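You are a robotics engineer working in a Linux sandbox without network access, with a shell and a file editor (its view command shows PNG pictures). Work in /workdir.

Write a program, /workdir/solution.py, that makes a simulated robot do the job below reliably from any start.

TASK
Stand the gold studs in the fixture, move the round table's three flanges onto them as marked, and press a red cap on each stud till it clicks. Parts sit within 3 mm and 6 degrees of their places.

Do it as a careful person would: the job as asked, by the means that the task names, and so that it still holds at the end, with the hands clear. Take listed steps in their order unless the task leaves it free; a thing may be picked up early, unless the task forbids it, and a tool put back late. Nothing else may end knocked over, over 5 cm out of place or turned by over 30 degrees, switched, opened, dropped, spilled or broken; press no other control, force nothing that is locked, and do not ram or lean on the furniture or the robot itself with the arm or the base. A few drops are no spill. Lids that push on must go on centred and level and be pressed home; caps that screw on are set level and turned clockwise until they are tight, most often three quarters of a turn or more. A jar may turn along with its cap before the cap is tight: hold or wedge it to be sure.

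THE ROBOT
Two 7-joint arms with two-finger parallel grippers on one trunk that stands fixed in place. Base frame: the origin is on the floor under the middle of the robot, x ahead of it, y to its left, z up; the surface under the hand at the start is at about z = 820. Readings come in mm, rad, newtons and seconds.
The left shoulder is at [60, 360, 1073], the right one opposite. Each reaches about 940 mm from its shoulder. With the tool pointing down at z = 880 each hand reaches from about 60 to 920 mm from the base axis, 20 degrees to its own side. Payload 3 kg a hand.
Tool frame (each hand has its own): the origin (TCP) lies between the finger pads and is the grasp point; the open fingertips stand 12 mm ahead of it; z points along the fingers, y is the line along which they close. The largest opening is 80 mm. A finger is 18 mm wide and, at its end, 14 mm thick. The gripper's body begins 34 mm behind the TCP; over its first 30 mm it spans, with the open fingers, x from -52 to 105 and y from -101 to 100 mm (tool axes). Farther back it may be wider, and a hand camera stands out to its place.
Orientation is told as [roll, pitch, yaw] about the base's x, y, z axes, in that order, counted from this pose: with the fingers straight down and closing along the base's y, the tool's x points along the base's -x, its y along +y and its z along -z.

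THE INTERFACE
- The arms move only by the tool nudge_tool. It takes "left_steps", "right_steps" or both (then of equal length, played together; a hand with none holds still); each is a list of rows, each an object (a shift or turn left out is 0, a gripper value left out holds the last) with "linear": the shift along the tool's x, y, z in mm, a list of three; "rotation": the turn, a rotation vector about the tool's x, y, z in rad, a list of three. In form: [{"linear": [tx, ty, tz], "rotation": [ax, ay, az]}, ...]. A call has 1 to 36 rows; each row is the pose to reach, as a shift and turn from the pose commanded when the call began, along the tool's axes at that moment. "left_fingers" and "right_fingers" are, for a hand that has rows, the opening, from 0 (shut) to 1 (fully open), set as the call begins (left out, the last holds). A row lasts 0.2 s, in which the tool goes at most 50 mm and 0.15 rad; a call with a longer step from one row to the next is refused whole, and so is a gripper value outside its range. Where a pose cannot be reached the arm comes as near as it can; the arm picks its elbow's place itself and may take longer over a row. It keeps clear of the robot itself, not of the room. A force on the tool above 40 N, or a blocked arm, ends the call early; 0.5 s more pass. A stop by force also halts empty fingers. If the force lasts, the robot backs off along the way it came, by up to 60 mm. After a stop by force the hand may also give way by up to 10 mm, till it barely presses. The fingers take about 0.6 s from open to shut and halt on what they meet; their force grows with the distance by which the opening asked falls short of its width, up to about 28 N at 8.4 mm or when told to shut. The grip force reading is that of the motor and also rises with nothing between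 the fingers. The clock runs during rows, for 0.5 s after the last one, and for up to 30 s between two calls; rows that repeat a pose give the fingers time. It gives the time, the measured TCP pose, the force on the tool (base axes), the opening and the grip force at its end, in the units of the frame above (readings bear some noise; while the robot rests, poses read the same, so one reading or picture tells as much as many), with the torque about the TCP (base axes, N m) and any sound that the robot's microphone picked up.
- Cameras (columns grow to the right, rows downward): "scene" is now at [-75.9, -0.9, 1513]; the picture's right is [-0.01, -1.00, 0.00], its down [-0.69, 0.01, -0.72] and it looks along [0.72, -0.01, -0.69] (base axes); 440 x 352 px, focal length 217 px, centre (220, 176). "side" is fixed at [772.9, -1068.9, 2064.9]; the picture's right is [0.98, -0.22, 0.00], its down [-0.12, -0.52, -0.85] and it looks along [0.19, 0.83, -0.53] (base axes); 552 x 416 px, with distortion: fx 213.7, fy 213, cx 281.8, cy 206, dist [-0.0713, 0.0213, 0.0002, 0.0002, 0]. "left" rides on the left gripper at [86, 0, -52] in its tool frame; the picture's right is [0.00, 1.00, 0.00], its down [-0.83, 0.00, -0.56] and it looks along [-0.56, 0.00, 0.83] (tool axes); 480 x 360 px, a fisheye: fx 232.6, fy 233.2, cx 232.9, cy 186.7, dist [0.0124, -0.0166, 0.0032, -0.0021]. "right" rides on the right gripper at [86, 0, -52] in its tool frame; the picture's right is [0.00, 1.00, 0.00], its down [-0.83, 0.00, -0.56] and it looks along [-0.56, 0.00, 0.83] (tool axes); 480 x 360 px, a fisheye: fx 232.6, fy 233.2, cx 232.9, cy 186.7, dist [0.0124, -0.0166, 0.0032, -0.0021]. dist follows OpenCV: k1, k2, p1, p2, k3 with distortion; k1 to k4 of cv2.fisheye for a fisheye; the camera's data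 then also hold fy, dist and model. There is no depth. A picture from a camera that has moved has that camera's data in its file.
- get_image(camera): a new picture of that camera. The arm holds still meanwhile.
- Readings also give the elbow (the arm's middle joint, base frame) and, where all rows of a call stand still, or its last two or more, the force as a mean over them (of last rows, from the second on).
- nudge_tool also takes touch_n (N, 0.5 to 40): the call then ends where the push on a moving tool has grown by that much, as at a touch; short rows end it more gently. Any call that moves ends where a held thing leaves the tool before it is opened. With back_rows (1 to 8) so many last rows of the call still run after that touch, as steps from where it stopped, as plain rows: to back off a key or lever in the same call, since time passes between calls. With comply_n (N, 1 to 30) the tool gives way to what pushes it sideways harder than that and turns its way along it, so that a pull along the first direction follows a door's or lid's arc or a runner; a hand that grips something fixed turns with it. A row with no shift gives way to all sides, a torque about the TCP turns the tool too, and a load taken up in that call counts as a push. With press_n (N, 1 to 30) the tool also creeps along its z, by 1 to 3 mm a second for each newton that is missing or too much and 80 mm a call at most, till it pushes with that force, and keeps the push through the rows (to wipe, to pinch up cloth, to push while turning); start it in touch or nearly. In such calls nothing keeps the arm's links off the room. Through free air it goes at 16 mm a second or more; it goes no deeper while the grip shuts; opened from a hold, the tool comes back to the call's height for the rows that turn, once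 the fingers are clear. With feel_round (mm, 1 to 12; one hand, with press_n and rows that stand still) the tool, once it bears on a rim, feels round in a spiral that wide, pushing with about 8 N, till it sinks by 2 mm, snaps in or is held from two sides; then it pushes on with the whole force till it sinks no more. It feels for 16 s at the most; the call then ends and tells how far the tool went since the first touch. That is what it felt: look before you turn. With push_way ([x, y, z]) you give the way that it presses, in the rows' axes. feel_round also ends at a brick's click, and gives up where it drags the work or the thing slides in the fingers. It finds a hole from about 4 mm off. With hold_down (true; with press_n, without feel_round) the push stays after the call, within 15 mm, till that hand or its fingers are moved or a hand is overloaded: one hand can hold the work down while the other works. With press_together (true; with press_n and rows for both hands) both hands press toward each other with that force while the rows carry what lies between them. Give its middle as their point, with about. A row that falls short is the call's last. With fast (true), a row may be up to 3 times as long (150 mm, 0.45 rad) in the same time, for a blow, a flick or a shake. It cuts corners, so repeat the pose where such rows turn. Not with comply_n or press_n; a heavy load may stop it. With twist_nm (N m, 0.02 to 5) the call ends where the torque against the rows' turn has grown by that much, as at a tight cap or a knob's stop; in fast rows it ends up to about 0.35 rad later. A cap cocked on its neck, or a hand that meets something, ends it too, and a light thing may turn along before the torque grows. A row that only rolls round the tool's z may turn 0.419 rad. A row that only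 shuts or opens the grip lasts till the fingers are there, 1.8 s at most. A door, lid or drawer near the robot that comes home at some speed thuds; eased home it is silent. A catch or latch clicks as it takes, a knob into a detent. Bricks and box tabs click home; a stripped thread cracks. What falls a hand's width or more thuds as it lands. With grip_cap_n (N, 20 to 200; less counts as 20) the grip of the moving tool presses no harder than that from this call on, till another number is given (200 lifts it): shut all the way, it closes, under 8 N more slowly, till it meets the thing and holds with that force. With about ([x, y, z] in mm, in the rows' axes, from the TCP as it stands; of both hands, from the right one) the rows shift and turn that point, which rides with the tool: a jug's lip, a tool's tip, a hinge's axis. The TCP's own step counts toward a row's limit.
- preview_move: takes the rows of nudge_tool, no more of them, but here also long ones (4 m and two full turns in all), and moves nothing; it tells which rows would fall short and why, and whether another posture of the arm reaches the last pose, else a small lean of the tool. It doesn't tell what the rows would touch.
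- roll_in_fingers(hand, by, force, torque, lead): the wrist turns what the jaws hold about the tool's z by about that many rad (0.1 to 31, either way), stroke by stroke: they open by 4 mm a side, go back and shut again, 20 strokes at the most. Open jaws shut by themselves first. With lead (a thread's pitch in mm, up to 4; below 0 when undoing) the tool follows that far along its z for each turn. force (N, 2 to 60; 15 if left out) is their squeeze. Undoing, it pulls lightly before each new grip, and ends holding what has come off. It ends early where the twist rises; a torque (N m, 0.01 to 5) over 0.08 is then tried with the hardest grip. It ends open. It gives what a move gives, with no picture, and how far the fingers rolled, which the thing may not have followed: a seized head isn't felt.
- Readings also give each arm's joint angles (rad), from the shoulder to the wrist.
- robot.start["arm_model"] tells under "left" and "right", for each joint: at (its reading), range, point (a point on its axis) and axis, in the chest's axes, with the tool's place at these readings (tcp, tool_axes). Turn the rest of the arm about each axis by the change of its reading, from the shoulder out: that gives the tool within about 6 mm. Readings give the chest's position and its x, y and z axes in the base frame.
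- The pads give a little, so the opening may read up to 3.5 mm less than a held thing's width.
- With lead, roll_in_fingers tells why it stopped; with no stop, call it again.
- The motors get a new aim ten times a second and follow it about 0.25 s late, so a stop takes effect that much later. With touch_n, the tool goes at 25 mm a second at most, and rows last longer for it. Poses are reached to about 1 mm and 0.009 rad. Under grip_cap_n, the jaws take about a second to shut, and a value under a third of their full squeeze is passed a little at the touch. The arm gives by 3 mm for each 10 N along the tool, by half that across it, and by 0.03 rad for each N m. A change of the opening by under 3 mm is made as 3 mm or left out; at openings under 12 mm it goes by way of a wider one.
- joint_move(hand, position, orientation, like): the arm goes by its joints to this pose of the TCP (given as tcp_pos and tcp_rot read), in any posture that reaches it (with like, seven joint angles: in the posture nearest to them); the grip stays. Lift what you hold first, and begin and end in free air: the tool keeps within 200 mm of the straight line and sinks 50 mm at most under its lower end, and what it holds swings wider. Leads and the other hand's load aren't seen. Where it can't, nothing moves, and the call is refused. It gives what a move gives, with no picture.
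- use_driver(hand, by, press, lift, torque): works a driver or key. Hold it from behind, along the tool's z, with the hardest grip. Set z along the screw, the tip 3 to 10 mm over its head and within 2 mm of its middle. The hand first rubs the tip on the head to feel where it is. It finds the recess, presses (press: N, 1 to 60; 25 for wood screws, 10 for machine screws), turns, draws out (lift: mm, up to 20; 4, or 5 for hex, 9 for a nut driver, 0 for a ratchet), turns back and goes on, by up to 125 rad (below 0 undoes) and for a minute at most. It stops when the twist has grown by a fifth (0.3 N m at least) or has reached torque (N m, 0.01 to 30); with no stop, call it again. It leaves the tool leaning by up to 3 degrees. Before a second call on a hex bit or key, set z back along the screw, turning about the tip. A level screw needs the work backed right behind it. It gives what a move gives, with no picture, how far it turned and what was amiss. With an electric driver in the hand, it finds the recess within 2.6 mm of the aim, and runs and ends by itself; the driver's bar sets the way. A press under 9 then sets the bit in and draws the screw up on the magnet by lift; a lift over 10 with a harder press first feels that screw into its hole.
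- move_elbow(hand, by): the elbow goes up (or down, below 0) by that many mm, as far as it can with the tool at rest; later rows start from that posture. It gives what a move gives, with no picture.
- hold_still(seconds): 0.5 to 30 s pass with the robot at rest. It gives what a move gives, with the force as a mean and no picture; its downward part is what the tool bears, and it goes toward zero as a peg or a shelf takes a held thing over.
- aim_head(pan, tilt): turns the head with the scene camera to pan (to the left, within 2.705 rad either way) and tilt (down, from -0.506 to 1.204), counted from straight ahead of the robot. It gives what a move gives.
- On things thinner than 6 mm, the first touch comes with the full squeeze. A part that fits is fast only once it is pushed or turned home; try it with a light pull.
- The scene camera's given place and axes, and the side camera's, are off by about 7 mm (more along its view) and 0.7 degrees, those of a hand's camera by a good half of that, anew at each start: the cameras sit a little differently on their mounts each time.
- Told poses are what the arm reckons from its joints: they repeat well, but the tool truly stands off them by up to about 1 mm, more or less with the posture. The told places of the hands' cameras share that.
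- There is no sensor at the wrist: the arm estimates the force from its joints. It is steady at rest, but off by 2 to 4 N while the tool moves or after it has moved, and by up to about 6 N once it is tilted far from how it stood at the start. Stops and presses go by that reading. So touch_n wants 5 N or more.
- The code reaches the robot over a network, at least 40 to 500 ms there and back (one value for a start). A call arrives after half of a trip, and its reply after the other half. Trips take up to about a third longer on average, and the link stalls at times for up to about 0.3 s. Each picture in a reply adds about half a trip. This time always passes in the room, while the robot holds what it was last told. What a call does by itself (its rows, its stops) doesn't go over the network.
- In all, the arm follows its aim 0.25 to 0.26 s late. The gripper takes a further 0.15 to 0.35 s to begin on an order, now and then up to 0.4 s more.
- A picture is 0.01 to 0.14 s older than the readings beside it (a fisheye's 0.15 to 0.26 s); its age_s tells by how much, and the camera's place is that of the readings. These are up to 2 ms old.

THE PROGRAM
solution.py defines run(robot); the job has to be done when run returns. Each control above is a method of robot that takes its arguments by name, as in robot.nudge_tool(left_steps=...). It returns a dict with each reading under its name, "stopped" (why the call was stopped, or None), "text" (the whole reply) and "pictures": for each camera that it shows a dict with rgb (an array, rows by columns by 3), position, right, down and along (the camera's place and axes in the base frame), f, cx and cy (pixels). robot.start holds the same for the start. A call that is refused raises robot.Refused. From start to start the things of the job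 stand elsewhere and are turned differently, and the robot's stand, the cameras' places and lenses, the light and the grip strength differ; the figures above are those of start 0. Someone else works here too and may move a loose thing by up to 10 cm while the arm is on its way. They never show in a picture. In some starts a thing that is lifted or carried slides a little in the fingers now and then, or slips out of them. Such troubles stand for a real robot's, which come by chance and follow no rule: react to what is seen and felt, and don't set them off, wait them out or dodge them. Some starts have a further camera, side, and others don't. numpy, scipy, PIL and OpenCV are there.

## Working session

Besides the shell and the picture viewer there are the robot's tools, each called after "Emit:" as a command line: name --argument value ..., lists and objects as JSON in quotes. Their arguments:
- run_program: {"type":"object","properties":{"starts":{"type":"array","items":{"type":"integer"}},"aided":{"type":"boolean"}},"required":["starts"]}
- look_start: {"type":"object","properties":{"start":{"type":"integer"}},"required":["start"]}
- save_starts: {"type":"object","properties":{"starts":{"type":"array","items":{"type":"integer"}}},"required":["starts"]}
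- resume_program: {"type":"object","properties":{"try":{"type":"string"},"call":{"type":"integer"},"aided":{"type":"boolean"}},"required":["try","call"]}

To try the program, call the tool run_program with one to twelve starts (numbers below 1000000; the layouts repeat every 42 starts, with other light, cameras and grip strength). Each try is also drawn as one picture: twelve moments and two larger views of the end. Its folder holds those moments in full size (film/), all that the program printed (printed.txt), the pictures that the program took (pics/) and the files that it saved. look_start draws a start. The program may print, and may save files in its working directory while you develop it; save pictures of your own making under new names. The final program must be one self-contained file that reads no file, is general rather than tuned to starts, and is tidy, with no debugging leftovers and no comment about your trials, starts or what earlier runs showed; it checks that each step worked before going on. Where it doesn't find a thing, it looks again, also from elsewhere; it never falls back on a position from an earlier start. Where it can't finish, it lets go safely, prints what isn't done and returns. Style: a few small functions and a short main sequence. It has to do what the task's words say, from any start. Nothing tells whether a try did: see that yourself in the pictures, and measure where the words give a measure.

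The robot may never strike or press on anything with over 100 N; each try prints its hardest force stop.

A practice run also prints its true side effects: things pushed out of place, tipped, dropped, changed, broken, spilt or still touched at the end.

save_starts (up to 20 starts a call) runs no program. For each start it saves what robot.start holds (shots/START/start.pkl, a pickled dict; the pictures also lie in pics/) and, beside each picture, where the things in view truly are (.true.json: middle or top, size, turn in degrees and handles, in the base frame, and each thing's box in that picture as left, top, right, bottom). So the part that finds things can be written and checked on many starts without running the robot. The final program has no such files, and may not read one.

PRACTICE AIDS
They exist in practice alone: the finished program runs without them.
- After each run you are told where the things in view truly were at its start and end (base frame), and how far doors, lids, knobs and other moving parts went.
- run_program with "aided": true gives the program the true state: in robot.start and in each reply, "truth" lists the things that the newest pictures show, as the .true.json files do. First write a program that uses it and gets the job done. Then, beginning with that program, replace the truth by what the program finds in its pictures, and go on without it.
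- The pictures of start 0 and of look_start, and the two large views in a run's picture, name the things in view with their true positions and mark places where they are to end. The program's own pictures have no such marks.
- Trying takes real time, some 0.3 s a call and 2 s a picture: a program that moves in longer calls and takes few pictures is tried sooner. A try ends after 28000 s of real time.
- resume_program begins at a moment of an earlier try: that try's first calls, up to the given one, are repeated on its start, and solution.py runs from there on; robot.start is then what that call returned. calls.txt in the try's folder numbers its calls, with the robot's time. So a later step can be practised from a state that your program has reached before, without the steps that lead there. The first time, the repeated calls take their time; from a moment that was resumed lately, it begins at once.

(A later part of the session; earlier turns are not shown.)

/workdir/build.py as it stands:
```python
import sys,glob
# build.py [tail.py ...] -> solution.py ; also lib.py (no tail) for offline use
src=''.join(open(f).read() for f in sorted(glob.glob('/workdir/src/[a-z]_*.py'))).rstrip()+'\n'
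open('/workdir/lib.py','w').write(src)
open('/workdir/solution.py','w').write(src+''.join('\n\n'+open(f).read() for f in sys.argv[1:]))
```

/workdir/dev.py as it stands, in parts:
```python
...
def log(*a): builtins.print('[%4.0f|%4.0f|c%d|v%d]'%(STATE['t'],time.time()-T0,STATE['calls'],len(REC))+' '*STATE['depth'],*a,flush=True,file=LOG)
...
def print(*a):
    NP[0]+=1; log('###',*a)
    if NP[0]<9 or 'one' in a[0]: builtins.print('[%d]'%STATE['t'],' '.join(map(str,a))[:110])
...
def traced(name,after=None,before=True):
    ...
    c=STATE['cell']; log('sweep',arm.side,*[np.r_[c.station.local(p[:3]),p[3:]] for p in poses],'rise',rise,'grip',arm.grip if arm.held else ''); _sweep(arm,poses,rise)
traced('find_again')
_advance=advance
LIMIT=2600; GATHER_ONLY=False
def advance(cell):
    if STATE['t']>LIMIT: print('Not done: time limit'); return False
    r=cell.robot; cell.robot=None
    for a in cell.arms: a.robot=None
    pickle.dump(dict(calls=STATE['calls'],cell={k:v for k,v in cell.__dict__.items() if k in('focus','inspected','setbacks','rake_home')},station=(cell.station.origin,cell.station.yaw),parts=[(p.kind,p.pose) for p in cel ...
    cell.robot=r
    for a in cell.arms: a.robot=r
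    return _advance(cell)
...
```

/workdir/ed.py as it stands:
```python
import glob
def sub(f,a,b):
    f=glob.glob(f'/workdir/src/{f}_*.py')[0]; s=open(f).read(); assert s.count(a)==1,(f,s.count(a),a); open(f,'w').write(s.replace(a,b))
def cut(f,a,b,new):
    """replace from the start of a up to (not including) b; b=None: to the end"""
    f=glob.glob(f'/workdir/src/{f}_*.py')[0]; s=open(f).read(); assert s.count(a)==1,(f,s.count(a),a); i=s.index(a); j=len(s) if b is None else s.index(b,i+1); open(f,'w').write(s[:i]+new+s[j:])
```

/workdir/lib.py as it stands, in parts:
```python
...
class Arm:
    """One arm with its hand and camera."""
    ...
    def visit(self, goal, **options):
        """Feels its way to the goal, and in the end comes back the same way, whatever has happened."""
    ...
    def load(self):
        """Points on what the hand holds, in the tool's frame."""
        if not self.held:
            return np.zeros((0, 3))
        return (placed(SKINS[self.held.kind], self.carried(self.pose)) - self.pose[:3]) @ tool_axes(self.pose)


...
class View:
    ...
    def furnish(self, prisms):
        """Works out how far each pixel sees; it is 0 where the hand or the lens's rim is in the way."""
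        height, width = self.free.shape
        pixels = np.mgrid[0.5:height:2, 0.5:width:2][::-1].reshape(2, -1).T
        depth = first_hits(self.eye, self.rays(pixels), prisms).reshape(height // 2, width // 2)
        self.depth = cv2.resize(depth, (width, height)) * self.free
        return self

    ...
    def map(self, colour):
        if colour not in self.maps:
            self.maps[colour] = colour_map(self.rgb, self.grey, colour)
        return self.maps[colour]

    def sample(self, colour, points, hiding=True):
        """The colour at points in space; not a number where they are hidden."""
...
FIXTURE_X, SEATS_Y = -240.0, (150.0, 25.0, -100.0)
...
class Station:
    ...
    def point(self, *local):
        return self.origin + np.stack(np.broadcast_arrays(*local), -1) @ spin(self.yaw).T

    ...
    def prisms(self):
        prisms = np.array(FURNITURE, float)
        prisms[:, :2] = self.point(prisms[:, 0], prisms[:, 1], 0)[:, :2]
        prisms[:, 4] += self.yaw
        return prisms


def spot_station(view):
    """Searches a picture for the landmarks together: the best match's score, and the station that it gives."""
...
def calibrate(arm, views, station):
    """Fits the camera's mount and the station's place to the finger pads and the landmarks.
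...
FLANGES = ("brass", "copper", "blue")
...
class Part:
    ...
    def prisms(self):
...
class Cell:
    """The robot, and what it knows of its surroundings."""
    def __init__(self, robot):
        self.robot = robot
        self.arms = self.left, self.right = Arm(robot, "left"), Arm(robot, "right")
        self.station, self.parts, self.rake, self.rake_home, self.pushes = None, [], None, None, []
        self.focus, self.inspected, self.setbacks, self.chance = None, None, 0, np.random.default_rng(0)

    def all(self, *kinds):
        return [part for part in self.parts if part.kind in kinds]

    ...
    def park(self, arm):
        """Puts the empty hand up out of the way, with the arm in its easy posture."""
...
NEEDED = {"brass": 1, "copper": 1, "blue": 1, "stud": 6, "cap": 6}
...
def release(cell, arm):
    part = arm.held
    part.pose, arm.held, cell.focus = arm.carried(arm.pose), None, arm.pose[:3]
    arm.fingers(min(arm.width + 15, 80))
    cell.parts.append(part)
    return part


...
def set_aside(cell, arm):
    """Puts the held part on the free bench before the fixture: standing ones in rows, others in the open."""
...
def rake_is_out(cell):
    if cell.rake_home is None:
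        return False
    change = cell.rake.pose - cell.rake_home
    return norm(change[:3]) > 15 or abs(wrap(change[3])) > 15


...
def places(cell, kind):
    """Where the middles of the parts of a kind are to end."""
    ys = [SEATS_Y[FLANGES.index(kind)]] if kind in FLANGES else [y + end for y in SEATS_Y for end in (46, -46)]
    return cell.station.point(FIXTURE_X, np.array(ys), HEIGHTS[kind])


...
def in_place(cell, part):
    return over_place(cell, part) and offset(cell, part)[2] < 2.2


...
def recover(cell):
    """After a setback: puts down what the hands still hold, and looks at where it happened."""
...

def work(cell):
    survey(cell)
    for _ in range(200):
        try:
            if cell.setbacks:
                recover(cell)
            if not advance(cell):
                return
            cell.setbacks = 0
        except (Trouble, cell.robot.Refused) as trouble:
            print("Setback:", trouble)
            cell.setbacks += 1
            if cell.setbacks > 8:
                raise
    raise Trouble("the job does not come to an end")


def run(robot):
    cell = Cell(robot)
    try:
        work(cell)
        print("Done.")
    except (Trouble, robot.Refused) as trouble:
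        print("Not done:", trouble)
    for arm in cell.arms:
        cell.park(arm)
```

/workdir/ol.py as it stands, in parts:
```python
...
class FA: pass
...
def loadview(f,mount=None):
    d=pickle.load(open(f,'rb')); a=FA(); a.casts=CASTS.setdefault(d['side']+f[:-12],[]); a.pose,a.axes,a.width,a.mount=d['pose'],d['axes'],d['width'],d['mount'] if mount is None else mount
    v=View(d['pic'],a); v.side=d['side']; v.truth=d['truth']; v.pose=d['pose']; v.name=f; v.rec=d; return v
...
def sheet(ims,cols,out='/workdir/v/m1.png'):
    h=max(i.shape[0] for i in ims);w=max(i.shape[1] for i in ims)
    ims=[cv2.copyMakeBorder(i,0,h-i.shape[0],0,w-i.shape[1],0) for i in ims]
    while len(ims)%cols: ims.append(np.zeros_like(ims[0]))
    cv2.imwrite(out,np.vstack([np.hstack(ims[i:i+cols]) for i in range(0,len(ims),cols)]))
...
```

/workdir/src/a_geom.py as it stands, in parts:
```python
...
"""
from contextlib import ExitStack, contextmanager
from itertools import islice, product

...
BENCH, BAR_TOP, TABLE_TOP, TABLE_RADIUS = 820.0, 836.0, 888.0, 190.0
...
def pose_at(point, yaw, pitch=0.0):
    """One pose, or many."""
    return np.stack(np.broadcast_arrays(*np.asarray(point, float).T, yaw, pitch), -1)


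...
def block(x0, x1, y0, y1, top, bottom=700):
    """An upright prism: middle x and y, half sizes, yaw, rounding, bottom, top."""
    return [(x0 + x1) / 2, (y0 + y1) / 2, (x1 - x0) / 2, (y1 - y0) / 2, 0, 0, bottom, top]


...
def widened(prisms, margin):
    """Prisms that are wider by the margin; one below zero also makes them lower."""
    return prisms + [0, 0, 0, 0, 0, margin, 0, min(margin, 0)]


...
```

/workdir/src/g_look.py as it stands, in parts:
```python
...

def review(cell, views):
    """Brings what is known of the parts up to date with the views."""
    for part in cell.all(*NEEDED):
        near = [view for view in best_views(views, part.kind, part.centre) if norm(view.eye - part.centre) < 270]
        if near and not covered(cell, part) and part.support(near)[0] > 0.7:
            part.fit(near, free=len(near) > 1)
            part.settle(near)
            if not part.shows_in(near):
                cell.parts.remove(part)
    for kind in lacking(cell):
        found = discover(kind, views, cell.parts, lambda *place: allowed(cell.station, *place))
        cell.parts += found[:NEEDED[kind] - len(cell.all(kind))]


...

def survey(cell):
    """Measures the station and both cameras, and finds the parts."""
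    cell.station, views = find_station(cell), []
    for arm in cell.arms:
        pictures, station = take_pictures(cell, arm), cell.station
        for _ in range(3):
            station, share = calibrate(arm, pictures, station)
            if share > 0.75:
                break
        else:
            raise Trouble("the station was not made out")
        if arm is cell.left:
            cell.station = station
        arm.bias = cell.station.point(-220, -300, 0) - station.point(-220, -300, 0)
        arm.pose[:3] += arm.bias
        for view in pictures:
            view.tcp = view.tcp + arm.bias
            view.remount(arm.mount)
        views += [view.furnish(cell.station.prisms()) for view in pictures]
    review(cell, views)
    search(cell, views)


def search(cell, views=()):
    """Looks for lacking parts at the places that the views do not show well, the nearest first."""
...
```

```bash
cd /workdir && cat src/c_view.py; sed -n 76,119p src/d_station.py; cat ol.py; ls runs | awk -F_ '{print $1}' | uniq -c | tr '\n' ' '
```

```text
# ---------------------------------------------------------------- pictures

def colour_map(rgb, grey, colour):
    """How much each pixel has of a colour."""
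    smooth = cv2.GaussianBlur((rgb / grey).astype(np.float32), (0, 0), 0.6)
    if colour in ("light", "dark"):
        return smooth.mean(2) * (1 if colour == "light" else -1)
    red, green, blue = np.moveaxis(smooth, 2, 0) / (smooth.max(2) + 0.35)
    warm, yellow = red - green, green - blue
    if colour == "steel":
        return np.clip(14 * (blue - red), -0.7, 1.3)
    return np.clip({"gold": np.minimum(3.5 * yellow + 7 * np.minimum(warm, 0), 5.5 * yellow - 4 * warm),
                    "red": 2.4 * warm - 5 * abs(yellow),
                    "warm": 3.2 * (red - blue),
                    "ruddy": warm / np.maximum(red - blue, 0.1),
                    "blue": 3.5 * (blue - red)}[colour], 0, 1)


def first_hits(eye, rays, prisms):
    """How far each ray goes before it meets a prism; these are plain blocks and posts."""
    depth = np.full(len(rays), 3000, np.float32)
    for x, y, half_x, half_y, yaw, radius, bottom, top in prisms:
        start = ((eye - [x, y, (bottom + top) / 2]) @ spin(yaw)).astype(np.float32)
        way = (rays @ spin(yaw) + 1e-7).T.astype(np.float32)
        middle = -start[:, None] / way
        half = np.float32([[half_x + radius], [half_y + radius], [(top - bottom) / 2]]) / abs(way)
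        if radius:
            level = way[0] ** 2 + way[1] ** 2
            middle[0] = -(start[:2] @ way[:2]) / level
            half[0] = np.sqrt(np.maximum(middle[0] ** 2 - (start[:2] @ start[:2] - radius ** 2) / level, 0))
        enters, leaves = (middle - half).max(0), (middle + half).min(0)
        depth = np.where((0 < enters) & (enters < leaves), np.minimum(depth, enters), depth)
    return depth


class View:
    """A picture from a hand's fisheye camera."""

    def __init__(self, picture, arm):
        self.tcp, self.tool, self.width = arm.pose[:3], arm.axes, arm.width
        self.focal, self.middle = np.array([picture["f"], picture["fy"]]), np.array([picture["cx"], picture["cy"]])
        self.lens = np.r_[picture["dist"][::-1], 1]
        self.rgb, self.depth, self.maps = picture["rgb"], None, {}
        self.remount(arm.mount)
        grey = np.median(cv2.blur(self.rgb.astype(np.float32), (2, 2))[self.free], 0)
        arm.casts.append(grey / grey.mean())
        usual = np.median(arm.casts, 0)
        self.grey = grey.mean() * np.clip(arm.casts[-1], usual - 0.02, usual + 0.02)

    def remount(self, mount):
        """Corrects the camera's nominal place by a shift and a turn in its own axes."""
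        self.eye = self.tcp + self.tool @ (CAMERA + mount[:3] @ CAMERA_AXES)
        self.axes = Rotation.from_rotvec(mount[3:]).as_matrix().T @ CAMERA_AXES @ self.tool.T
        free = np.zeros(self.rgb.shape[:2], np.uint8)
        cv2.circle(free, tuple(map(int, self.middle)), int(1.06 * self.focal[0]), 1, -1)
        finger, levels = FINGER + [0, self.width / 2, 0], np.unique(FINGER[:, 2])
        for piece, pair in product((finger, finger * [1, -1, 1]), zip(levels, levels[1:])):
            self.cover(free, piece[np.isin(piece[:, 2], pair)] @ self.tool.T + self.tcp)
        palm = self.project(box_skin((21, 21), (-150, 150), (-37, -37), 10) @ self.tool.T + self.tcp)
        cv2.fillPoly(free, [np.vstack([palm, palm[::-1] + [0, 200]]).astype(np.int32)], 0)
        self.free = cv2.erode(free, np.ones((3, 3), np.uint8), borderValue=0) > 0

    def furnish(self, prisms):
        """Works out how far each pixel sees; it is 0 where the hand or the lens's rim is in the way."""
        height, width = self.free.shape
        pixels = np.mgrid[0.5:height:2, 0.5:width:2][::-1].reshape(2, -1).T
        depth = first_hits(self.eye, self.rays(pixels), prisms).reshape(height // 2, width // 2)
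        self.depth = cv2.resize(depth, (width, height)) * self.free
        return self

    def cover(self, mask, points):
        cv2.fillConvexPoly(mask, cv2.convexHull(self.project(points).round().astype(np.int32)), 0)

    def project(self, points):
        local = (points - self.eye) @ self.axes.T
        aside = np.maximum(np.hypot(local[..., 0], local[..., 1]), 1e-9)
        angle = np.minimum(np.arctan2(aside, local[..., 2]), 1.5)
        return self.middle + self.focal * local[..., :2] * (angle * np.polyval(self.lens, angle ** 2) / aside)[..., None]

    def rays(self, pixels):
        flat = (pixels - self.middle) / self.focal
        angle = bent = np.minimum(norm(flat, axis=-1, keepdims=True), 1.5)
        for _ in range(5):
            angle = bent / np.polyval(self.lens, angle ** 2)
        return np.concatenate([unit(flat) * np.sin(angle), np.cos(angle)], -1) @ self.axes

    def map(self, colour):
        if colour not in self.maps:
            self.maps[colour] = colour_map(self.rgb, self.grey, colour)
        return self.maps[colour]

    def sample(self, colour, points, hiding=True):
        """The colour at points in space; not a number where they are hidden."""
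        pixels = self.project(points).reshape(len(points), -1, 2).astype(np.float32)
        values = cv2.remap(self.map(colour), pixels, None, cv2.INTER_LINEAR, borderValue=np.nan)
        if hiding:
            depth = cv2.remap(self.depth, pixels, None, cv2.INTER_NEAREST)
            values[norm(points - self.eye, axis=-1).reshape(depth.shape) > depth + 7] = np.nan
        return values.reshape(points.shape[:-1])

    def edge_shifts(self, colour, points, normals, reach):
        """For outline points: how many pixels along their normals the colour falls most steeply, and by how much."""
        pixel = norm(points - self.eye, axis=1) / self.focal[0]
        steps = np.arange(-reach - 1.5, reach + 1.6, 0.5)
        profile = self.sample(colour, points[:, None] + (pixel[:, None] * steps)[..., None] * normals[:, None], False)
        falls = np.nan_to_num(profile[:, :-4] - profile[:, 4:])
        best = 1 + np.argmax(falls[:, 1:-1] * (1 - 0.4 * (steps[3:-3] / reach) ** 2), 1)
        before, fall, after = (falls[np.arange(len(best)), best + k] for k in (-1, 0, 1))
        fraction = np.clip((after - before) / (2 * np.maximum(2 * fall - before - after, 1e-6)), -1, 1)
        return steps[best + 2] + 0.5 * fraction, fall

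    def blobs(self, colour, parts):
        """The patches of a colour that the parts do not explain: where each one's ray ends, and its area in mm²."""
        unexplained = np.ones(self.free.shape, np.uint8)
        for part in parts:
            self.cover(unexplained, part.points())
        mask = (self.map(colour) > 0.6) & (0 < self.depth) & (self.depth < 450)
        _, _, sizes, middles = cv2.connectedComponentsWithStats(mask & cv2.erode(unexplained, np.ones((5, 5), np.uint8)))
        for size, (u, v) in zip(sizes[1:, cv2.CC_STAT_AREA], middles[1:]):
            depth = self.depth[round(v), round(u)]
            if size > 10 and depth > 0:
                yield self.eye + depth * self.rays(np.array([u, v])), size * (depth / self.focal[0]) ** 2
    if station:
        rows[:, 6:] = np.c_[normals[:, :2], np.radians(np.cross(points - station.origin, normals)[:, 2])]
    return np.c_[rows * view.focal[0] / norm(points - view.eye, axis=1, keepdims=True), shifts, np.clip(falls / 0.25, 0, 1)]


def pad_rows(view, reach):
    pad = PAD + [0, view.width / 2, 0]
    return np.vstack([edge_rows(view, "dark", *outline(corners @ view.tool.T + view.tcp, view.eye), reach)
                      for corners in (pad[::-1], pad * [1, -1, 1])]) * ([1] * 10 + [5])


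def landmark_rows(view, station, reach):
    found = [np.zeros((0, 11))]
    for colour, x0, x1, y0, y1, z in LANDMARKS + [BAR]:
        points, normals = outline(station.point(np.r_[x0, x1, x1, x0, x0], np.r_[y0, y0, y1, y1, y0], z), view.eye)
        seen = np.isfinite(view.sample(colour, points)) & (norm(points - view.eye, axis=1) < 350)
        if seen.any():
            found.append(edge_rows(view, colour, points[seen], normals[seen], reach, station))
    return np.vstack(found)


def robust_step(found, stiffness, offset):
    """Least squares that lets outliers go; each unknown is also tied, by its stiffness, to where it began."""
    rows, shifts, weights, step = found[:, :9], found[:, 9], found[:, 10], np.zeros(9)
    for scale in (4, 2, 1, 1):
        trust = weights / (1 + ((rows @ step - shifts) / scale) ** 2)
        step = np.linalg.solve((rows.T * trust) @ rows + np.diag(stiffness), (rows.T * trust) @ shifts - stiffness * offset)
    return step


def calibrate(arm, views, station):
    """Fits the camera's mount and the station's place to the finger pads and the landmarks.

    Gives the station as this arm sees it, and the share of the edge points that agree."""
    for pads, marks in zip((18, 9, 4, 3, 3, 3, 3, 3, 3, 3, 2, 2), (0, 0, 0, 14, 12, 10, 8, 6, 4, 3, 2, 2)):
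        found = [pad_rows(view, pads) for view in views]
        found += [landmark_rows(view.furnish(station.prisms()) if marks in (14, 4) else view, station, marks)
                  for view in views if marks]
        found = np.vstack(found)
        step = robust_step(found, np.repeat([0.1, 1e5 if 0 < marks < 9 else 1e8, 0.01], 3), np.r_[arm.mount, 0, 0, 0])
        arm.mount, station = arm.mount + step[:6], Station(station.origin + [*step[6:8], 0], station.yaw + step[8])
        for view in views:
            view.remount(arm.mount)
    return station, np.mean((abs(found[:, 9]) < 1) & (found[:, 10] > 0.3))
from lib import *
import pickle,glob,json,time
np.set_printoptions(precision=2,suppress=True,linewidth=200)
C=json.load(open('/workdir/centres.json'))
class FA: pass
CASTS={}
def loadview(f,mount=None):
    d=pickle.load(open(f,'rb')); a=FA(); a.casts=CASTS.setdefault(d['side']+f[:-12],[]); a.pose,a.axes,a.width,a.mount=d['pose'],d['axes'],d['width'],d['mount'] if mount is None else mount
    v=View(d['pic'],a); v.side=d['side']; v.truth=d['truth']; v.pose=d['pose']; v.name=f; v.rec=d; return v
def loadrun(run): return [loadview(f) for f in sorted(glob.glob(f'/workdir/runs/{run}/view*.pkl'))]
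def start_of(run): return int(run.split('start')[1])
def dots(v,sets,s=2,crop=None,text=None):
    x0,y0,x1,y1=crop or (0,0,480,360)
    im=cv2.resize(np.ascontiguousarray(v.rgb[y0:y1,x0:x1,::-1]),None,fx=s,fy=s,interpolation=cv2.INTER_CUBIC)
    for pts,col in sets:
        if len(pts):
            for u,w in (v.project(pts)+.5-[x0,y0])*s-.5: cv2.circle(im,(int(round(u)),int(round(w))),1,col,-1)
    if text: cv2.putText(im,text,(3,14),0,.5,(0,255,0),1)
    return im
def sheet(ims,cols,out='/workdir/v/m1.png'):
    h=max(i.shape[0] for i in ims);w=max(i.shape[1] for i in ims)
    ims=[cv2.copyMakeBorder(i,0,h-i.shape[0],0,w-i.shape[1],0) for i in ims]
    while len(ims)%cols: ims.append(np.zeros_like(ims[0]))
    cv2.imwrite(out,np.vstack([np.hstack(ims[i:i+cols]) for i in range(0,len(ims),cols)]))
ALL=json.load(open('/workdir/all_truth.json'))
KIND={'gold stud':'stud','red thread cap':'cap','brass flange':'brass','copper flange':'copper','blue flange':'blue','bare studded flange':'rake'}
def calibrated(run):
    V=loadrun(run); s=start_of(run)%42; V[0].furnish([block(-2000,2000,-2000,2000,BENCH)]); sc,S=spot_station(V[0]); info=[]
    for side in('left','right'):
        a=FA(); a.mount=np.zeros(6); vs=[v for v in V[1:] if v.side==side]
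        S2,q=calibrate(a,vs,S); info.append((q,a.mount,S2))
        if side=='left': S=S2
    return V[1:],S,info
      1 002       1 005       1 006       1 007       1 008       1 009       1 010       1 011       1 012       1 013       1 014       1 015       1 016       1 017       2 018      12 019       1 020       1 021       2 022       2 023       4 024       1 025       1 026       1 027       1 028 
```

```bash
cd /workdir && cat > t_lab.py <<'E'
from ol import *
import sys
ims=[]
for run in sorted(glob.glob('runs/019_*')+glob.glob('runs/02[234]_*')+glob.glob('runs/018_*')):
    run=run[5:]
    fs=sorted(glob.glob(f'/workdir/runs/{run}/view*.pkl'))[:10]
    V=[loadview(f) for f in fs]; V[0].furnish([block(-2000,2000,-2000,2000,BENCH)]); sc,S=spot_station(V[0])
    a=FA(); a.mount=np.zeros(6); vs=[v for v in V[1:] if v.side=='left']
    S,q=calibrate(a,vs,S)
    for v in vs: v.furnish(S.prisms())
    row=[]; out=[]
    for y in SEATS_Y:
        pts=S.point(np.arange(-264,-276.1,-.5)[:,None],y+np.arange(35,-35.1,-.5),824.4)
        pl=[(v.sample('light',pts),norm(v.eye-pts.mean((0,1)))) for v in vs]
        pl=[p for p in pl if np.isfinite(p[0]).all()]
        p,d=min(pl,key=lambda p:p[1])
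        row.append(np.clip(p/np.percentile(p,80)*220,0,255).astype(np.uint8))
        ink=np.percentile(p,80,axis=None)-p.min(0); k=np.flatnonzero(ink>.45*np.percentile(ink,95))
        out.append((np.ptp(k)/2,round(d),len(pl)))
    print(run,out,flush=True); ims.append(cv2.resize(np.hstack(row),None,fx=1.5,fy=1.5))
sheet(ims,2)
E
python t_lab.py
```

```text
018_start0 [(np.float64(50.5), 193, 4), (np.float64(61.0), 134, 4), (np.float64(39.0), 124, 5)]
018_start30 [(np.float64(50.5), 194, 4), (np.float64(60.5), 135, 4), (np.float64(39.5), 127, 5)]
019_start12 [(np.float64(61.0), 194, 5), (np.float64(60.0), 136, 5), (np.float64(39.5), 129, 5)]
019_start14 [(np.float64(70.0), 195, 5), (np.float64(60.0), 135, 5), (np.float64(55.5), 126, 5)]
019_start18 [(np.float64(61.0), 191, 5), (np.float64(60.5), 128, 5), (np.float64(39.0), 119, 5)]
019_start19 [(np.float64(60.5), 198, 5), (np.float64(60.0), 140, 5), (np.float64(39.0), 131, 5)]
019_start21 [(np.float64(61.5), 199, 5), (np.float64(60.5), 141, 5), (np.float64(39.5), 133, 5)]
019_start3 [(np.float64(70.0), 191, 5), (np.float64(60.0), 130, 5), (np.float64(45.5), 121, 5)]
019_start33 [(np.float64(56.5), 194, 5), (np.float64(60.5), 136, 5), (np.float64(39.5), 128, 5)]
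019_start37 [(np.float64(50.5), 193, 5), (np.float64(60.0), 133, 5), (np.float64(39.5), 124, 5)]
019_start38 [(np.float64(50.5), 197, 5), (np.float64(60.5), 136, 5), (np.float64(39.5), 128, 5)]
019_start4 [(np.float64(61.0), 196, 5), (np.float64(60.5), 140, 5), (np.float64(39.0), 131, 5)]
019_start40 [(np.float64(67.0), 192, 5), (np.float64(60.5), 136, 5), (np.float64(39.0), 129, 5)]
019_start41 [(np.float64(51.0), 195, 5), (np.float64(60.5), 134, 5), (np.float64(39.5), 125, 5)]
022_start28 [(np.float64(70.0), 233, 2), (np.float64(62.5), 193, 2), (np.float64(70.0), 226, 1)]
022_start32 [(np.float64(50.0), 240, 2), (np.float64(60.0), 202, 2), (np.float64(40.5), 234, 1)]
023_start28 [(np.float64(61.5), 191, 5), (np.float64(61.0), 131, 5), (np.float64(66.0), 121, 5)]
023_start32 [(np.float64(70.0), 219, 5), (np.float64(61.0), 169, 5), (np.float64(39.5), 128, 5)]
024_start20 [(np.float64(57.5), 197, 5), (np.float64(60.5), 139, 5), (np.float64(54.5), 127, 5)]
024_start22 [(np.float64(65.0), 188, 5), (np.float64(61.0), 127, 5), (np.float64(39.5), 117, 5)]
024_start41 [(np.float64(60.5), 192, 5), (np.float64(65.5), 133, 5), (np.float64(55.5), 124, 5)]
024_start8 [(np.float64(70.0), 193, 4), (np.float64(67.0), 134, 5), (np.float64(65.0), 125, 6)]
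```

View /workdir/v/m1.png

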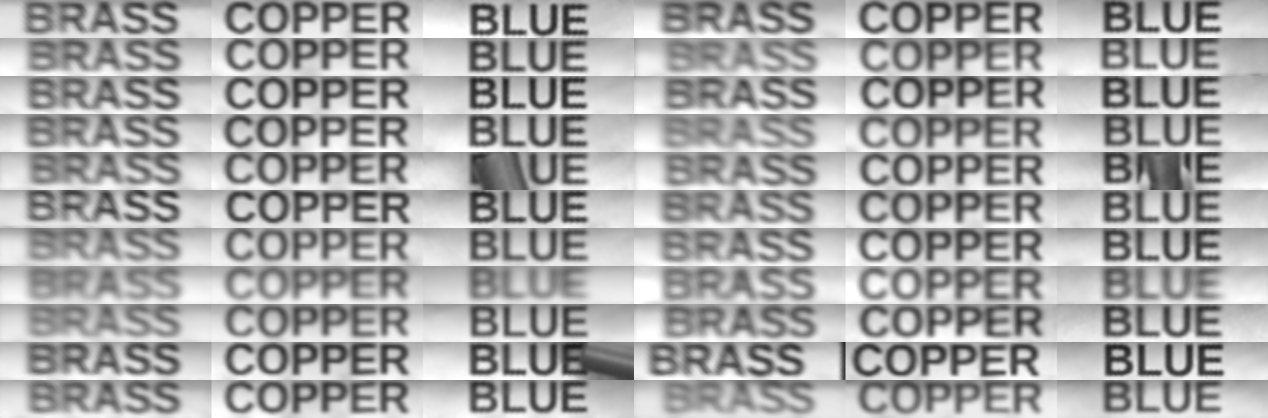

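```bash
cd /workdir && python - <<'E'
from ed import *
sub('a','from itertools import islice, product','from itertools import islice, permutations, product')
s=open('src/g_look.py').read()
sub('g','''def survey(cell):
    """Measures the station and both cameras, and finds the parts."""''','''def lettering(word):
    """A word as it looks on a label, at two pixels a millimetre."""
    ink = cv2.putText(np.zeros((80, 400), np.uint8), word.upper(), (10, 60), cv2.FONT_HERSHEY_SIMPLEX, 2, 255, 7)
    x, y, width, height = cv2.boundingRect(ink)
    ink = cv2.resize(ink[y:y + height, x:x + width], (20 * len(word), 21), interpolation=cv2.INTER_AREA)
    return cv2.GaussianBlur(np.pad(-ink.astype(np.float32), [(0, 0), (66 - 10 * len(word),) * 2]), (0, 0), 1)


def read_labels(station, views):
    """Which flange each seat of the fixture is marked for: the seat's y for each kind."""
    scores = {}
    for y, kind in product(SEATS_Y, FLANGES):
        label = station.point(np.arange(-262, -277, -0.5)[:, None], y + np.arange(36, -36, -0.5), 824.4)
        plans = (view.sample("light", label) for view in views)
        scores[kind, y] = max((cv2.matchTemplate(plan, lettering(kind), cv2.TM_CCOEFF_NORMED).max()
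                               for plan in plans if np.isfinite(plan).all()), default=0)
    return dict(max((list(zip(FLANGES, ys)) for ys in permutations(SEATS_Y)), key=lambda pairs: sum(map(scores.get, pairs))))


def survey(cell):
    """Measures the station and both cameras, reads the labels, and finds the parts."""''')
sub('g','''    review(cell, views)
    search(cell, views)''','''    cell.seats = read_labels(cell.station, views)
    review(cell, views)
    search(cell, views)''')
sub('f','self.station, self.parts, self.rake, self.rake_home, self.pushes = None, [], None, None, []','self.station, self.seats, self.parts = None, {}, []\n        self.rake, self.rake_home, self.pushes = None, None, []')
sub('k','ys = [SEATS_Y[FLANGES.index(kind)]] if','ys = [cell.seats[kind]] if')
E
python build.py dev.py; cat > t_lab.py <<'E'
from ol import *
import sys
for run in sorted(glob.glob('runs/019_*')+glob.glob('runs/02[234]_*')+glob.glob('runs/018_*')):
    run=run[5:]
    fs=sorted(glob.glob(f'/workdir/runs/{run}/view*.pkl'))[:10]
    V=[loadview(f) for f in fs]; V[0].furnish([block(-2000,2000,-2000,2000,BENCH)]); sc,S=spot_station(V[0])
    a=FA(); a.mount=np.zeros(6); vs=[v for v in V[1:] if v.side=='left']
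    S,q=calibrate(a,vs,S)
    for v in vs: v.furnish(S.prisms())
    M=np.zeros((3,3))
    for (i,y),(j,kind) in product(enumerate(SEATS_Y),enumerate(FLANGES)):
        label = S.point(np.arange(-262, -277, -0.5)[:, None], y + np.arange(36, -36, -0.5), 824.4)
        plans = (view.sample("light", label) for view in vs)
        M[i,j]=max((cv2.matchTemplate(plan, lettering(kind), cv2.TM_CCOEFF_NORMED).max() for plan in plans if np.isfinite(plan).all()), default=0)
    t=sorted(sum(M[i,j] for i,j in enumerate(p)) for p in permutations(range(3)))
    print(run,np.diag(M),(M-np.diag(np.diag(M))).max(1),'margin %.2f'%(t[-1]-t[-2]),list(read_labels(S,vs).values()),flush=True)
E
python t_lab.py
```

```text
018_start0 [0.81 0.87 0.91] [0.37 0.26 0.39] margin 0.96 [150.0, 25.0, -100.0]
018_start30 [0.81 0.88 0.89] [0.4  0.29 0.39] margin 0.91 [150.0, 25.0, -100.0]
019_start12 [0.81 0.87 0.89] [0.39 0.31 0.4 ] margin 0.92 [150.0, 25.0, -100.0]
019_start14 [0.76 0.84 0.82] [0.44 0.27 0.39] margin 0.76 [150.0, 25.0, -100.0]
019_start18 [0.84 0.88 0.91] [0.41 0.29 0.39] margin 0.95 [150.0, 25.0, -100.0]
019_start19 [0.83 0.87 0.91] [0.41 0.31 0.41] margin 0.92 [150.0, 25.0, -100.0]
019_start21 [0.81 0.88 0.91] [0.39 0.26 0.41] margin 0.92 [150.0, 25.0, -100.0]
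019_start3 [0.76 0.86 0.87] [0.39 0.28 0.41] margin 0.84 [150.0, 25.0, -100.0]
019_start33 [0.81 0.87 0.76] [0.43 0.27 0.43] margin 0.71 [150.0, 25.0, -100.0]
019_start37 [0.82 0.9  0.7 ] [0.44 0.28 0.35] margin 0.73 [150.0, 25.0, -100.0]
019_start38 [0.84 0.89 0.91] [0.38 0.27 0.41] margin 0.97 [150.0, 25.0, -100.0]
019_start4 [0.8  0.86 0.9 ] [0.43 0.25 0.39] margin 0.88 [150.0, 25.0, -100.0]
019_start40 [0.76 0.88 0.9 ] [0.43 0.28 0.41] margin 0.82 [150.0, 25.0, -100.0]
019_start41 [0.8  0.86 0.88] [0.41 0.29 0.39] margin 0.87 [150.0, 25.0, -100.0]
022_start28 [0.72 0.79 0.79] [0.42 0.2  0.39] margin 0.69 [150.0, 25.0, -100.0]
022_start32 [0.81 0.86 0.84] [0.43 0.26 0.39] margin 0.83 [150.0, 25.0, -100.0]
023_start28 [0.76 0.84 0.85] [0.41 0.27 0.4 ] margin 0.80 [150.0, 25.0, -100.0]
023_start32 [0.78 0.87 0.89] [0.41 0.21 0.39] margin 0.87 [150.0, 25.0, -100.0]
024_start20 [0.82 0.88 0.59] [0.44 0.29 0.27] margin 0.79 [150.0, 25.0, -100.0]
024_start22 [0.8  0.85 0.89] [0.41 0.4  0.41] margin 0.88 [150.0, 25.0, -100.0]
024_start41 [0.8  0.87 0.86] [0.42 0.28 0.39] margin 0.85 [150.0, 25.0, -100.0]
024_start8 [0.74 0.83 0.84] [0.38 0.26 0.41] margin 0.79 [150.0, 25.0, -100.0]
```

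```bash
cd /workdir && python - <<'E'
from ed import *
sub('a','from contextlib import ExitStack, contextmanager','from contextlib import ExitStack, contextmanager, suppress')
cut('k','def work(cell):',None,'''def work(cell):
    """Goes on step by step till the job is done, or till too many setbacks come in a row."""
    for _ in range(200):
        try:
            if cell.setbacks:
                recover(cell)
            if not cell.seats:
                survey(cell)
            if not advance(cell):
                return
            cell.setbacks = 0
        except (Trouble, cell.robot.Refused) as trouble:
            print("Setback:", trouble)
            cell.setbacks += 1
            if cell.setbacks > 8:
                return


def withdraw(cell, arm):
    """Parks the hand; what it still holds goes to the free bench, or else onto whatever is below it."""
    with suppress(Trouble, cell.robot.Refused):
        if arm.held:
            set_aside(cell, arm)
    with suppress(Trouble, cell.robot.Refused):
        if arm.held:
            with arm.visit(pose_at([*arm.pose[:2], BENCH], *arm.pose[3:])):
                release(cell, arm)
        cell.park(arm)


def report(cell):
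    missing = {kind: count - sum(in_place(cell, part) for part in cell.all(kind)) for kind, count in NEEDED.items()}
    undone = [f"{count} {kind}{' flange' * (kind in FLANGES)} not in place" for kind, count in missing.items() if count]
    undone += ["the spare flange is not back in its place"] * int(rake_is_out(cell))
    print("Not done: " + ", ".join(undone) if undone else "Done.")


def run(robot):
    cell = Cell(robot)
    work(cell)
    for arm in cell.arms:
        withdraw(cell, arm)
    report(cell)
''')
s=open('dev.py').read()
s=s.replace("if k in('focus','inspected','setbacks','rake_home')","if k in('focus','inspected','setbacks','rake_home','seats','pushes')")
s=s.replace("traced('find_again')","""traced('find_again')
_nudge=Arm.nudge
def _nudge2(self,poses,**o):
    r=_nudge(self,poses,**o)
    if not o and (norm(self.pose[:3]-poses[-1,:3])>4 or norm(self.pose[3:]-poses[-1,3:])>2): log('SHORT',self.side,'at',self.pose,'goal',poses[-1],'rows',len(poses),'from',poses[0],'joints',np.round(r[self.side+'_joint angles'],2).tolist(),r['text'].split('\\n')[0][:200])
    return r
Arm.nudge=_nudge2""")
open('dev.py','w').write(s)
E
grep -o "[a-z]*_joint.angles" -r runs/023_start28/calls.txt | head -2; python - <<'E'
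import pickle
d=pickle.load(open('/workdir/shots/0/start.pkl','rb')); print(list(d.keys()))
E
python build.py dev.py
```

```text
['stopped', 'text', 'time_s', 'left_tcp_pos', 'left_tcp_rot', 'left_contact_force', 'left_torque', 'left_grip_width', 'left_finger_force', 'left_joint angles', 'left_elbow', 'right_tcp_pos', 'right_tcp_rot', 'right_contact_force', 'right_torque', 'right_grip_width', 'right_finger_force', 'right_joint angles', 'right_elbow', 'chest position', 'chest axes', 'head pan, tilt', 'pictures', 'arm_model']
```

```bash
cd /workdir && sed -i 's/^LIMIT=2600/LIMIT=3600/' dev.py && python build.py dev.py
```

```text
(no output)
```

Emit:
run_program --starts '[14,40,30,12]' --aided true

```text
start 14: the program ran to its end; ended at 1321 s after 699 calls; force stops 0; side effects: studded flange was pushed out of place; picture: runs/029_start14/film.png
truly, at the start (base frame, mm): gold stud middle [690.0, 1.0, 838.0], turned 163.0 degrees; gold stud middle [688.0, -460.0, 838.0], turned 60.0 degrees; gold stud middle [535.0, -480.0, 838.0], turned -107.0 degrees; gold stud middle [516.0, -55.0, 827.0], turned -116.0 degrees; gold stud middle [708.0, -531.0, 838.0], turned -36.0 degrees; brass flange middle [833.0, -9.0, 893.0], turned 45.0 degrees; copper flange middle [828.0, 161.0, 893.0], turned -84.0 degrees; blue flange middle [677.0, 93.0, 894.0], turned -40.0 degrees; red thread cap middle [642.0, 21.0, 827.0], turned 111.0 degrees; red thread cap middle [634.0, -366.0, 827.0], turned -149.0 degrees; red thread cap middle [652.0, -101.0, 827.0], turned -120.0 degrees; red thread cap middle [532.0, -143.0, 827.0], turned -73.0 degrees; red thread cap middle [543.0, -95.0, 827.0], turned 106.0 degrees; round table index button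 middle [631.0, -209.0, 865.0], slid to -0.0 (shut 0.0, open 4.0); round table power switch middle [631.0, -148.0, 872.0], turned to 0.0 degrees (shut 0.0, open 90.0); stud middle [711.0, -325.0, 840.0], turned -87.0 degrees
truly, at the end (base frame, mm): gold stud middle [385.0, 123.0, 838.0], turned 169.0 degrees; gold stud middle [385.0, 15.0, 838.0], turned 61.0 degrees; gold stud middle [384.0, -73.0, 838.0], turned -68.0 degrees; gold stud middle [386.0, -161.0, 838.0], turned -10.0 degrees; gold stud middle [385.0, -29.0, 838.0], turned -36.0 degrees; gold stud middle [428.0, -206.0, 838.0], turned 166.0 degrees; brass flange middle [833.0, -9.0, 893.0], turned 45.0 degrees; copper flange middle [828.0, 161.0, 893.0], turned -84.0 degrees; blue flange middle [677.0, 93.0, 894.0], turned -40.0 degrees; red thread cap middle [386.0, -292.0, 832.0], turned 69.0 degrees; red thread cap middle [384.0, 82.0, 832.0], turned 137.0 degrees; red thread cap middle [652.0, -101.0, 827.0], turned -120.0 degrees; red thread cap middle [430.0, -75.0, 832.0], turned -74.0 degrees; red thread cap middle [384.0, -228.0, 832.0], turned -136.0 degrees; red thread cap middle [388.0, -118.0, 832.0], turned 6.0 degrees; zinc-plated flange middle [643.0, 450.0, 839.0], turned 180.0 degrees
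truly, parts that move: round table index button slides from 0 (shut) to 4 (open) mm: -0 at the start, -0 to -0 on the way, -0 at the end; round table power switch turns from 0 (shut) to 90 (open) degrees: 0 at the start, 0 to 0 on the way, 0 at the end; small round table turns from 0 (shut) to 360 (open) degrees: -0 at the start, -0 to -0 on the way, 0 at the end; gauge plunger slides from 0 (shut) to 70 (open) mm: 0 at the start, 0 to 0 on the way, 0 at the end; scale power button slides from 0 (shut) to 4 (open) mm: -0 at the start, -0 to -0 on the way, -0 at the end; first press button slides from 0 (shut) to 4 (open) mm: -0 at the start, -0 to -0 on the way, -0 at the end; reset button slides from 0 (shut) to 4 (open) mm: -0 at the start, -0 to -0 on the way, -0 at the end; mode switch turns from 0 (shut) to 90 (open) degrees: -0 at the start, -0 to -0 on the way, -0 at the end
[1059] Setback: the hand met something on its way to a cap
[1089] Setback: the hand met something on its way to a cap
[1120] Setback: the hand met something on its way to a cap
[1150] Setback: the hand met something on its way to a cap
[1185] Setback: the hand met something on its way to a cap
[1218] Setback: the hand met something on its way to a cap
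[1238] Setback: a cap is out of reach
[1279] Setback: the hand met something on its way to a cap
[1321] Not done: 1 brass flange not in place, 1 copper flange not in place, 1 blue flange not in place, 6 stud not in

start 40: the program ran to its end; ended at 2076 s after 1251 calls; force stops 0; side effects: none; picture: runs/029_start40/film.png
truly, at the start (base frame, mm): gold stud middle [728.0, 154.0, 838.0], turned -96.0 degrees; gold stud middle [571.0, 59.0, 838.0], turned -15.0 degrees; gold stud middle [658.0, -248.0, 838.0], turned 16.0 degrees; gold stud middle [639.0, -193.0, 838.0], turned 8.0 degrees; gold stud middle [574.0, -311.0, 838.0], turned -146.0 degrees; brass flange middle [815.0, 147.0, 891.0], turned 0.0 degrees; copper flange middle [846.0, 386.0, 894.0], turned -35.0 degrees; blue flange middle [687.0, 275.0, 891.0], turned -90.0 degrees; red thread cap middle [665.0, -305.0, 827.0], turned -10.0 degrees; red thread cap middle [564.0, -350.0, 827.0], turned 69.0 degrees; red thread cap middle [677.0, -216.0, 827.0], turned -92.0 degrees; red thread cap middle [663.0, -61.0, 827.0], turned -139.0 degrees; red thread cap middle [643.0, 161.0, 827.0], turned -75.0 degrees; red thread cap middle [693.0, 154.0, 827.0], turned 177.0 degrees; gauge plunger middle [903.0, -315.0, 1027.0], slid to 0.0 (shut 0.0, open 70.0); stud middle [699.0, -139.0, 841.0], turned 88.0 degrees
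truly, at the end (base frame, mm): gold stud middle [576.0, 129.0, 851.0], turned 25.0 degrees; gold stud middle [576.0, 254.0, 851.0], turned 45.0 degrees; gold stud middle [575.0, 346.0, 851.0], turned 16.0 degrees; gold stud middle [575.0, 378.0, 851.0], turned -64.0 degrees; brass flange middle [574.0, 424.0, 839.0], turned -90.0 degrees; copper flange middle [574.0, 300.0, 839.0], turned -90.0 degrees; blue flange middle [575.0, 175.0, 839.0], turned -90.0 degrees; red thread cap middle [575.0, 378.0, 860.0], turned -75.0 degrees; red thread cap middle [575.0, 346.0, 860.0], turned -35.0 degrees; red thread cap middle [576.0, 254.0, 860.0], turned 15.0 degrees; red thread cap middle [576.0, 221.0, 860.0], turned 75.0 degrees; red thread cap middle [576.0, 129.0, 860.0], turned -135.0 degrees; zinc-plated flange middle [645.0, 626.0, 839.0], turned 175.0 degrees; blackened flange middle [645.0, 626.0, 833.0], turned 85.0 degrees; green tray middle [645.0, 626.0, 840.0], turned -95.0 degrees; bare studded flange middle [634.0, -666.0, 837.0], turned -96.0 degrees
truly, parts that move: gauge plunger slides from 0 (shut) to 70 (open) mm: 0 at the start, 0 to 0 on the way, 0 at the end; round table power switch turns from 0 (shut) to 90 (open) degrees: 0 at the start, 0 to 0.5 on the way, 0.5 at the end; small round table turns from 0 (shut) to 360 (open) degrees: 0 at the start, 0 to 0 on the way, -0 at the end; round table index button slides from 0 (shut) to 4 (open) mm: -0 at the start, -0 to -0 on the way, -0 at the end; arbor press ram slides from 0 (shut) to 42 (open) mm: 0 at the start, 0 to 0 on the way, 0 at the end; upper bench drawer slides from 0 (shut) to 360 (open) mm: 0 at the start, 0 to 0 on the way, 0 at the end; scale pan slides from 0 (shut) to 8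 (open) mm: -0 at the start, -0 to -0 on the way, -0 at the end; first press button slides from 0 (shut) to 4 (open) mm: -0 at the start, -0 to -0 on the way, -0 at the end
[2075] Done.

start 30: the program ran to its end; ended at 2931 s after 1608 calls; force stops 0; side effects: none; picture: runs/029_start30/film.png
truly, at the start (base frame, mm): gold stud middle [708.0, 64.0, 842.0], turned 176.0 degrees; gold stud middle [740.0, -233.0, 838.0], turned -160.0 degrees; gold stud middle [800.0, 12.0, 838.0], turned -178.0 degrees; gold stud middle [805.0, 69.0, 838.0], turned -117.0 degrees; gold stud middle [802.0, -361.0, 838.0], turned 40.0 degrees; gold stud middle [681.0, -439.0, 838.0], turned 89.0 degrees; brass flange middle [903.0, 26.0, 893.0], turned 75.0 degrees; copper flange middle [951.0, 244.0, 894.0], turned -110.0 degrees; blue flange middle [787.0, 125.0, 891.0], turned -90.0 degrees; red thread cap middle [722.0, -406.0, 827.0], turned -11.0 degrees; red thread cap middle [637.0, -172.0, 827.0], turned -94.0 degrees; red thread cap middle [693.0, -269.0, 835.0], turned -122.0 degrees; red thread cap middle [629.0, -324.0, 827.0], turned -171.0 degrees; red thread cap middle [795.0, -438.0, 827.0], turned 26.0 degrees; red thread cap middle [717.0, -479.0, 827.0], turned 130.0 degrees; round table index button middle [731.0, -159.0, 865.0], slid to -0.0 (shut 0.0, open 4.0)
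truly, at the end (base frame, mm): brass flange middle [904.0, 24.0, 894.0], turned 76.0 degrees; copper flange middle [531.0, 353.0, 823.0], turned -59.0 degrees; blue flange middle [577.0, -112.0, 823.0], turned -31.0 degrees; brass nut middle [817.0, -654.0, 830.0], turned -87.0 degrees; hole gauge middle [840.0, -560.0, 835.0], turned -90.0 degrees; studded test flange middle [820.0, -700.0, 837.0], turned -87.0 degrees; stud middle [841.0, -428.0, 827.0], turned -25.0 degrees; bare studded flange middle [734.0, -814.0, 837.0], turned -99.0 degrees; stud middle [868.0, -479.0, 827.0], turned 65.0 degrees; stud middle [890.0, -418.0, 827.0], turned -170.0 degrees; upper bench drawer middle [575.0, -684.0, 639.0], slid to 0.0 (shut 0.0, open 360.0); stud middle [855.0, -366.0, 827.0], turned 120.0 degrees; arbor press ram middle [978.0, -680.0, 991.0], slid to 0.0 (shut 0.0, open 42.0); steel cup middle [810.0, -280.0, 845.0], turned -90.0 degrees; first press button middle [881.0, -850.0, 900.0], slid to -0.0 (shut 0.0, open 4.0); gauge plunger middle [1003.0, -465.0, 1027.0], slid to 0.0 (shut 0.0, open 70.0)
truly, parts that move: round table index button slides from 0 (shut) to 4 (open) mm: -0 at the start, -0 to -0 on the way, -0 at the end; round table power switch turns from 0 (shut) to 90 (open) degrees: 0 at the start, 0 to 0.9 on the way, 0.9 at the end; small round table turns from 0 (shut) to 360 (open) degrees: -0 at the start, -0 to -0 on the way, 0 at the end; scale power button slides from 0 (shut) to 4 (open) mm: -0 at the start, -0 to -0 on the way, -0 at the end; gauge plunger slides from 0 (shut) to 70 (open) mm: 0 at the start, 0 to 0 on the way, 0 at the end; scale pan slides from 0 (shut) to 8 (open) mm: -0 at the start, -0 to -0 on the way, -0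 at the end; upper bench drawer slides from 0 (shut) to 360 (open) mm: 0 at the start, 0 to 0 on the way, 0 at the end; scale tare button slides from 0 (shut) to 4 (open) mm: -0 at the start, -0 to -0 on the way, -0 at the end
[624] Setback: a stud has slipped out
[1302] Setback: a rake has slipped out
[1431] Setback: a rake was not made out
[1623] Setback: a rake has slipped out
[2386] Setback: a stud has slipped out
[2422] Setback: a stud is not where it was
[2511] Setback: a stud has slipped out
[2608] Setback: a blue has slipped out
^^^^
  File "solution.py", line 1584, in work
    if not advance(cell):
           ~~~~~~~^^^^^^
  File "solution.py", line 1702, in advance
    return _advance(cell)
  File "solution.py", line 1537, in advance
    search(cell)
    ~~~~~~^^^^^^
  File "solution.py", line 934, in search
    places = places[np.isnan(view.sample("light", places)) | (norm(places - view.eye, axis=1) > 270)]
                             ~~~~~~~~~~~^^^^^^^^^^^^^^^^^
  File "solution.py", line 380, in sample
    pixels = self.project(points).reshape(len(points), -1, 2).astype(np.float32)
             ~~~~~~~~~~~~~~~~~~~~~~~~~~~~^^^^^^^^^^^^^^^^^^^^
ValueError: cannot reshape array of size 0 into shape (0,newaxis,2)

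start 12: the program ran to its end; ended at 1324 s after 716 calls; force stops 0; side effects: none; picture: runs/029_start12/film.png
truly, at the start (base frame, mm): gold stud middle [478.0, -269.0, 838.0], turned -83.0 degrees; gold stud middle [450.0, -348.0, 838.0], turned 13.0 degrees; gold stud middle [582.0, 99.0, 841.0], turned 80.0 degrees; gold stud middle [618.0, 134.0, 838.0], turned -144.0 degrees; gold stud middle [600.0, -223.0, 838.0], turned 159.0 degrees; gold stud middle [457.0, 12.0, 838.0], turned 34.0 degrees; brass flange middle [767.0, 144.0, 894.0], turned -155.0 degrees; copper flange middle [715.0, 417.0, 894.0], turned 162.0 degrees; blue flange middle [620.0, 263.0, 894.0], turned -80.0 degrees; red thread cap middle [625.0, 21.0, 827.0], turned 80.0 degrees; red thread cap middle [577.0, 169.0, 827.0], turned 14.0 degrees; red thread cap middle [499.0, -207.0, 835.0], turned 162.0 degrees; red thread cap middle [441.0, 71.0, 827.0], turned 87.0 degrees; red thread cap middle [565.0, -318.0, 827.0], turned 150.0 degrees; gauge plunger middle [803.0, -315.0, 1027.0], slid to 0.0 (shut 0.0, open 70.0); stud middle [599.0, -139.0, 841.0], turned 88.0 degrees
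truly, at the end (base frame, mm): gold stud middle [475.0, 221.0, 851.0], turned 151.0 degrees; gold stud middle [475.0, 130.0, 851.0], turned -162.0 degrees; gold stud middle [475.0, 255.0, 851.0], turned 94.0 degrees; brass flange middle [767.0, 144.0, 894.0], turned -155.0 degrees; copper flange middle [375.0, 18.0, 823.0], turned 151.0 degrees; blue flange middle [376.0, -92.0, 823.0], turned -89.0 degrees; red thread cap middle [332.0, -226.0, 832.0], turned -67.0 degrees; red thread cap middle [287.0, -181.0, 832.0], turned 106.0 degrees; red thread cap middle [331.0, -139.0, 832.0], turned -76.0 degrees; red thread cap middle [285.0, -136.0, 832.0], turned 103.0 degrees; red thread cap middle [287.0, -70.0, 832.0], turned 16.0 degrees; red thread cap middle [286.0, -223.0, 832.0], turned 74.0 degrees; zinc-plated flange middle [551.0, 622.0, 839.0], turned 171.0 degrees; blackened flange middle [551.0, 622.0, 833.0], turned 81.0 degrees; green tray middle [551.0, 622.0, 840.0], turned -99.0 degrees; brass nut middle [618.0, -504.0, 830.0], turned -87.0 degrees
truly, parts that move: gauge plunger slides from 0 (shut) to 70 (open) mm: 0 at the start, 0 to 0 on the way, 0 at the end; small round table turns from 0 (shut) to 360 (open) degrees: -0 at the start, -0 to -0 on the way, -0 at the end; round table power switch turns from 0 (shut) to 90 (open) degrees: 0 at the start, 0 to 0 on the way, 0 at the end; round table index button slides from 0 (shut) to 4 (open) mm: -0 at the start, -0 to -0 on the way, -0 at the end; scale power button slides from 0 (shut) to 4 (open) mm: -0 at the start, -0 to -0 on the way, -0 at the end; first press button slides from 0 (shut) to 4 (open) mm: -0 at the start, -0 to -0 on the way, -0 at the end; reset button slides from 0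 (shut) to 4 (open) mm: -0 at the start, -0 to -0 on the way, -0 at the end; cycle start button slides from 0 (shut) to 4 (open) mm: -0 at the start, -0 to -0 on the way, -0 at the end
[293] Setback: a cap is not where it was
[985] Setback: a brass is out of reach
[1020] Setback: a brass is out of reach
[1056] Setback: a brass is out of reach
[1092] Setback: a brass is out of reach
[1131] Setback: a brass is out of reach
[1169] Setback: a brass is out of reach
[1206] Setback: a brass is out of reach
[1323] Not done: 1 brass flange not in place, 1 copper flange not in place, 1 blue flange not in place, 6 cap not in
```

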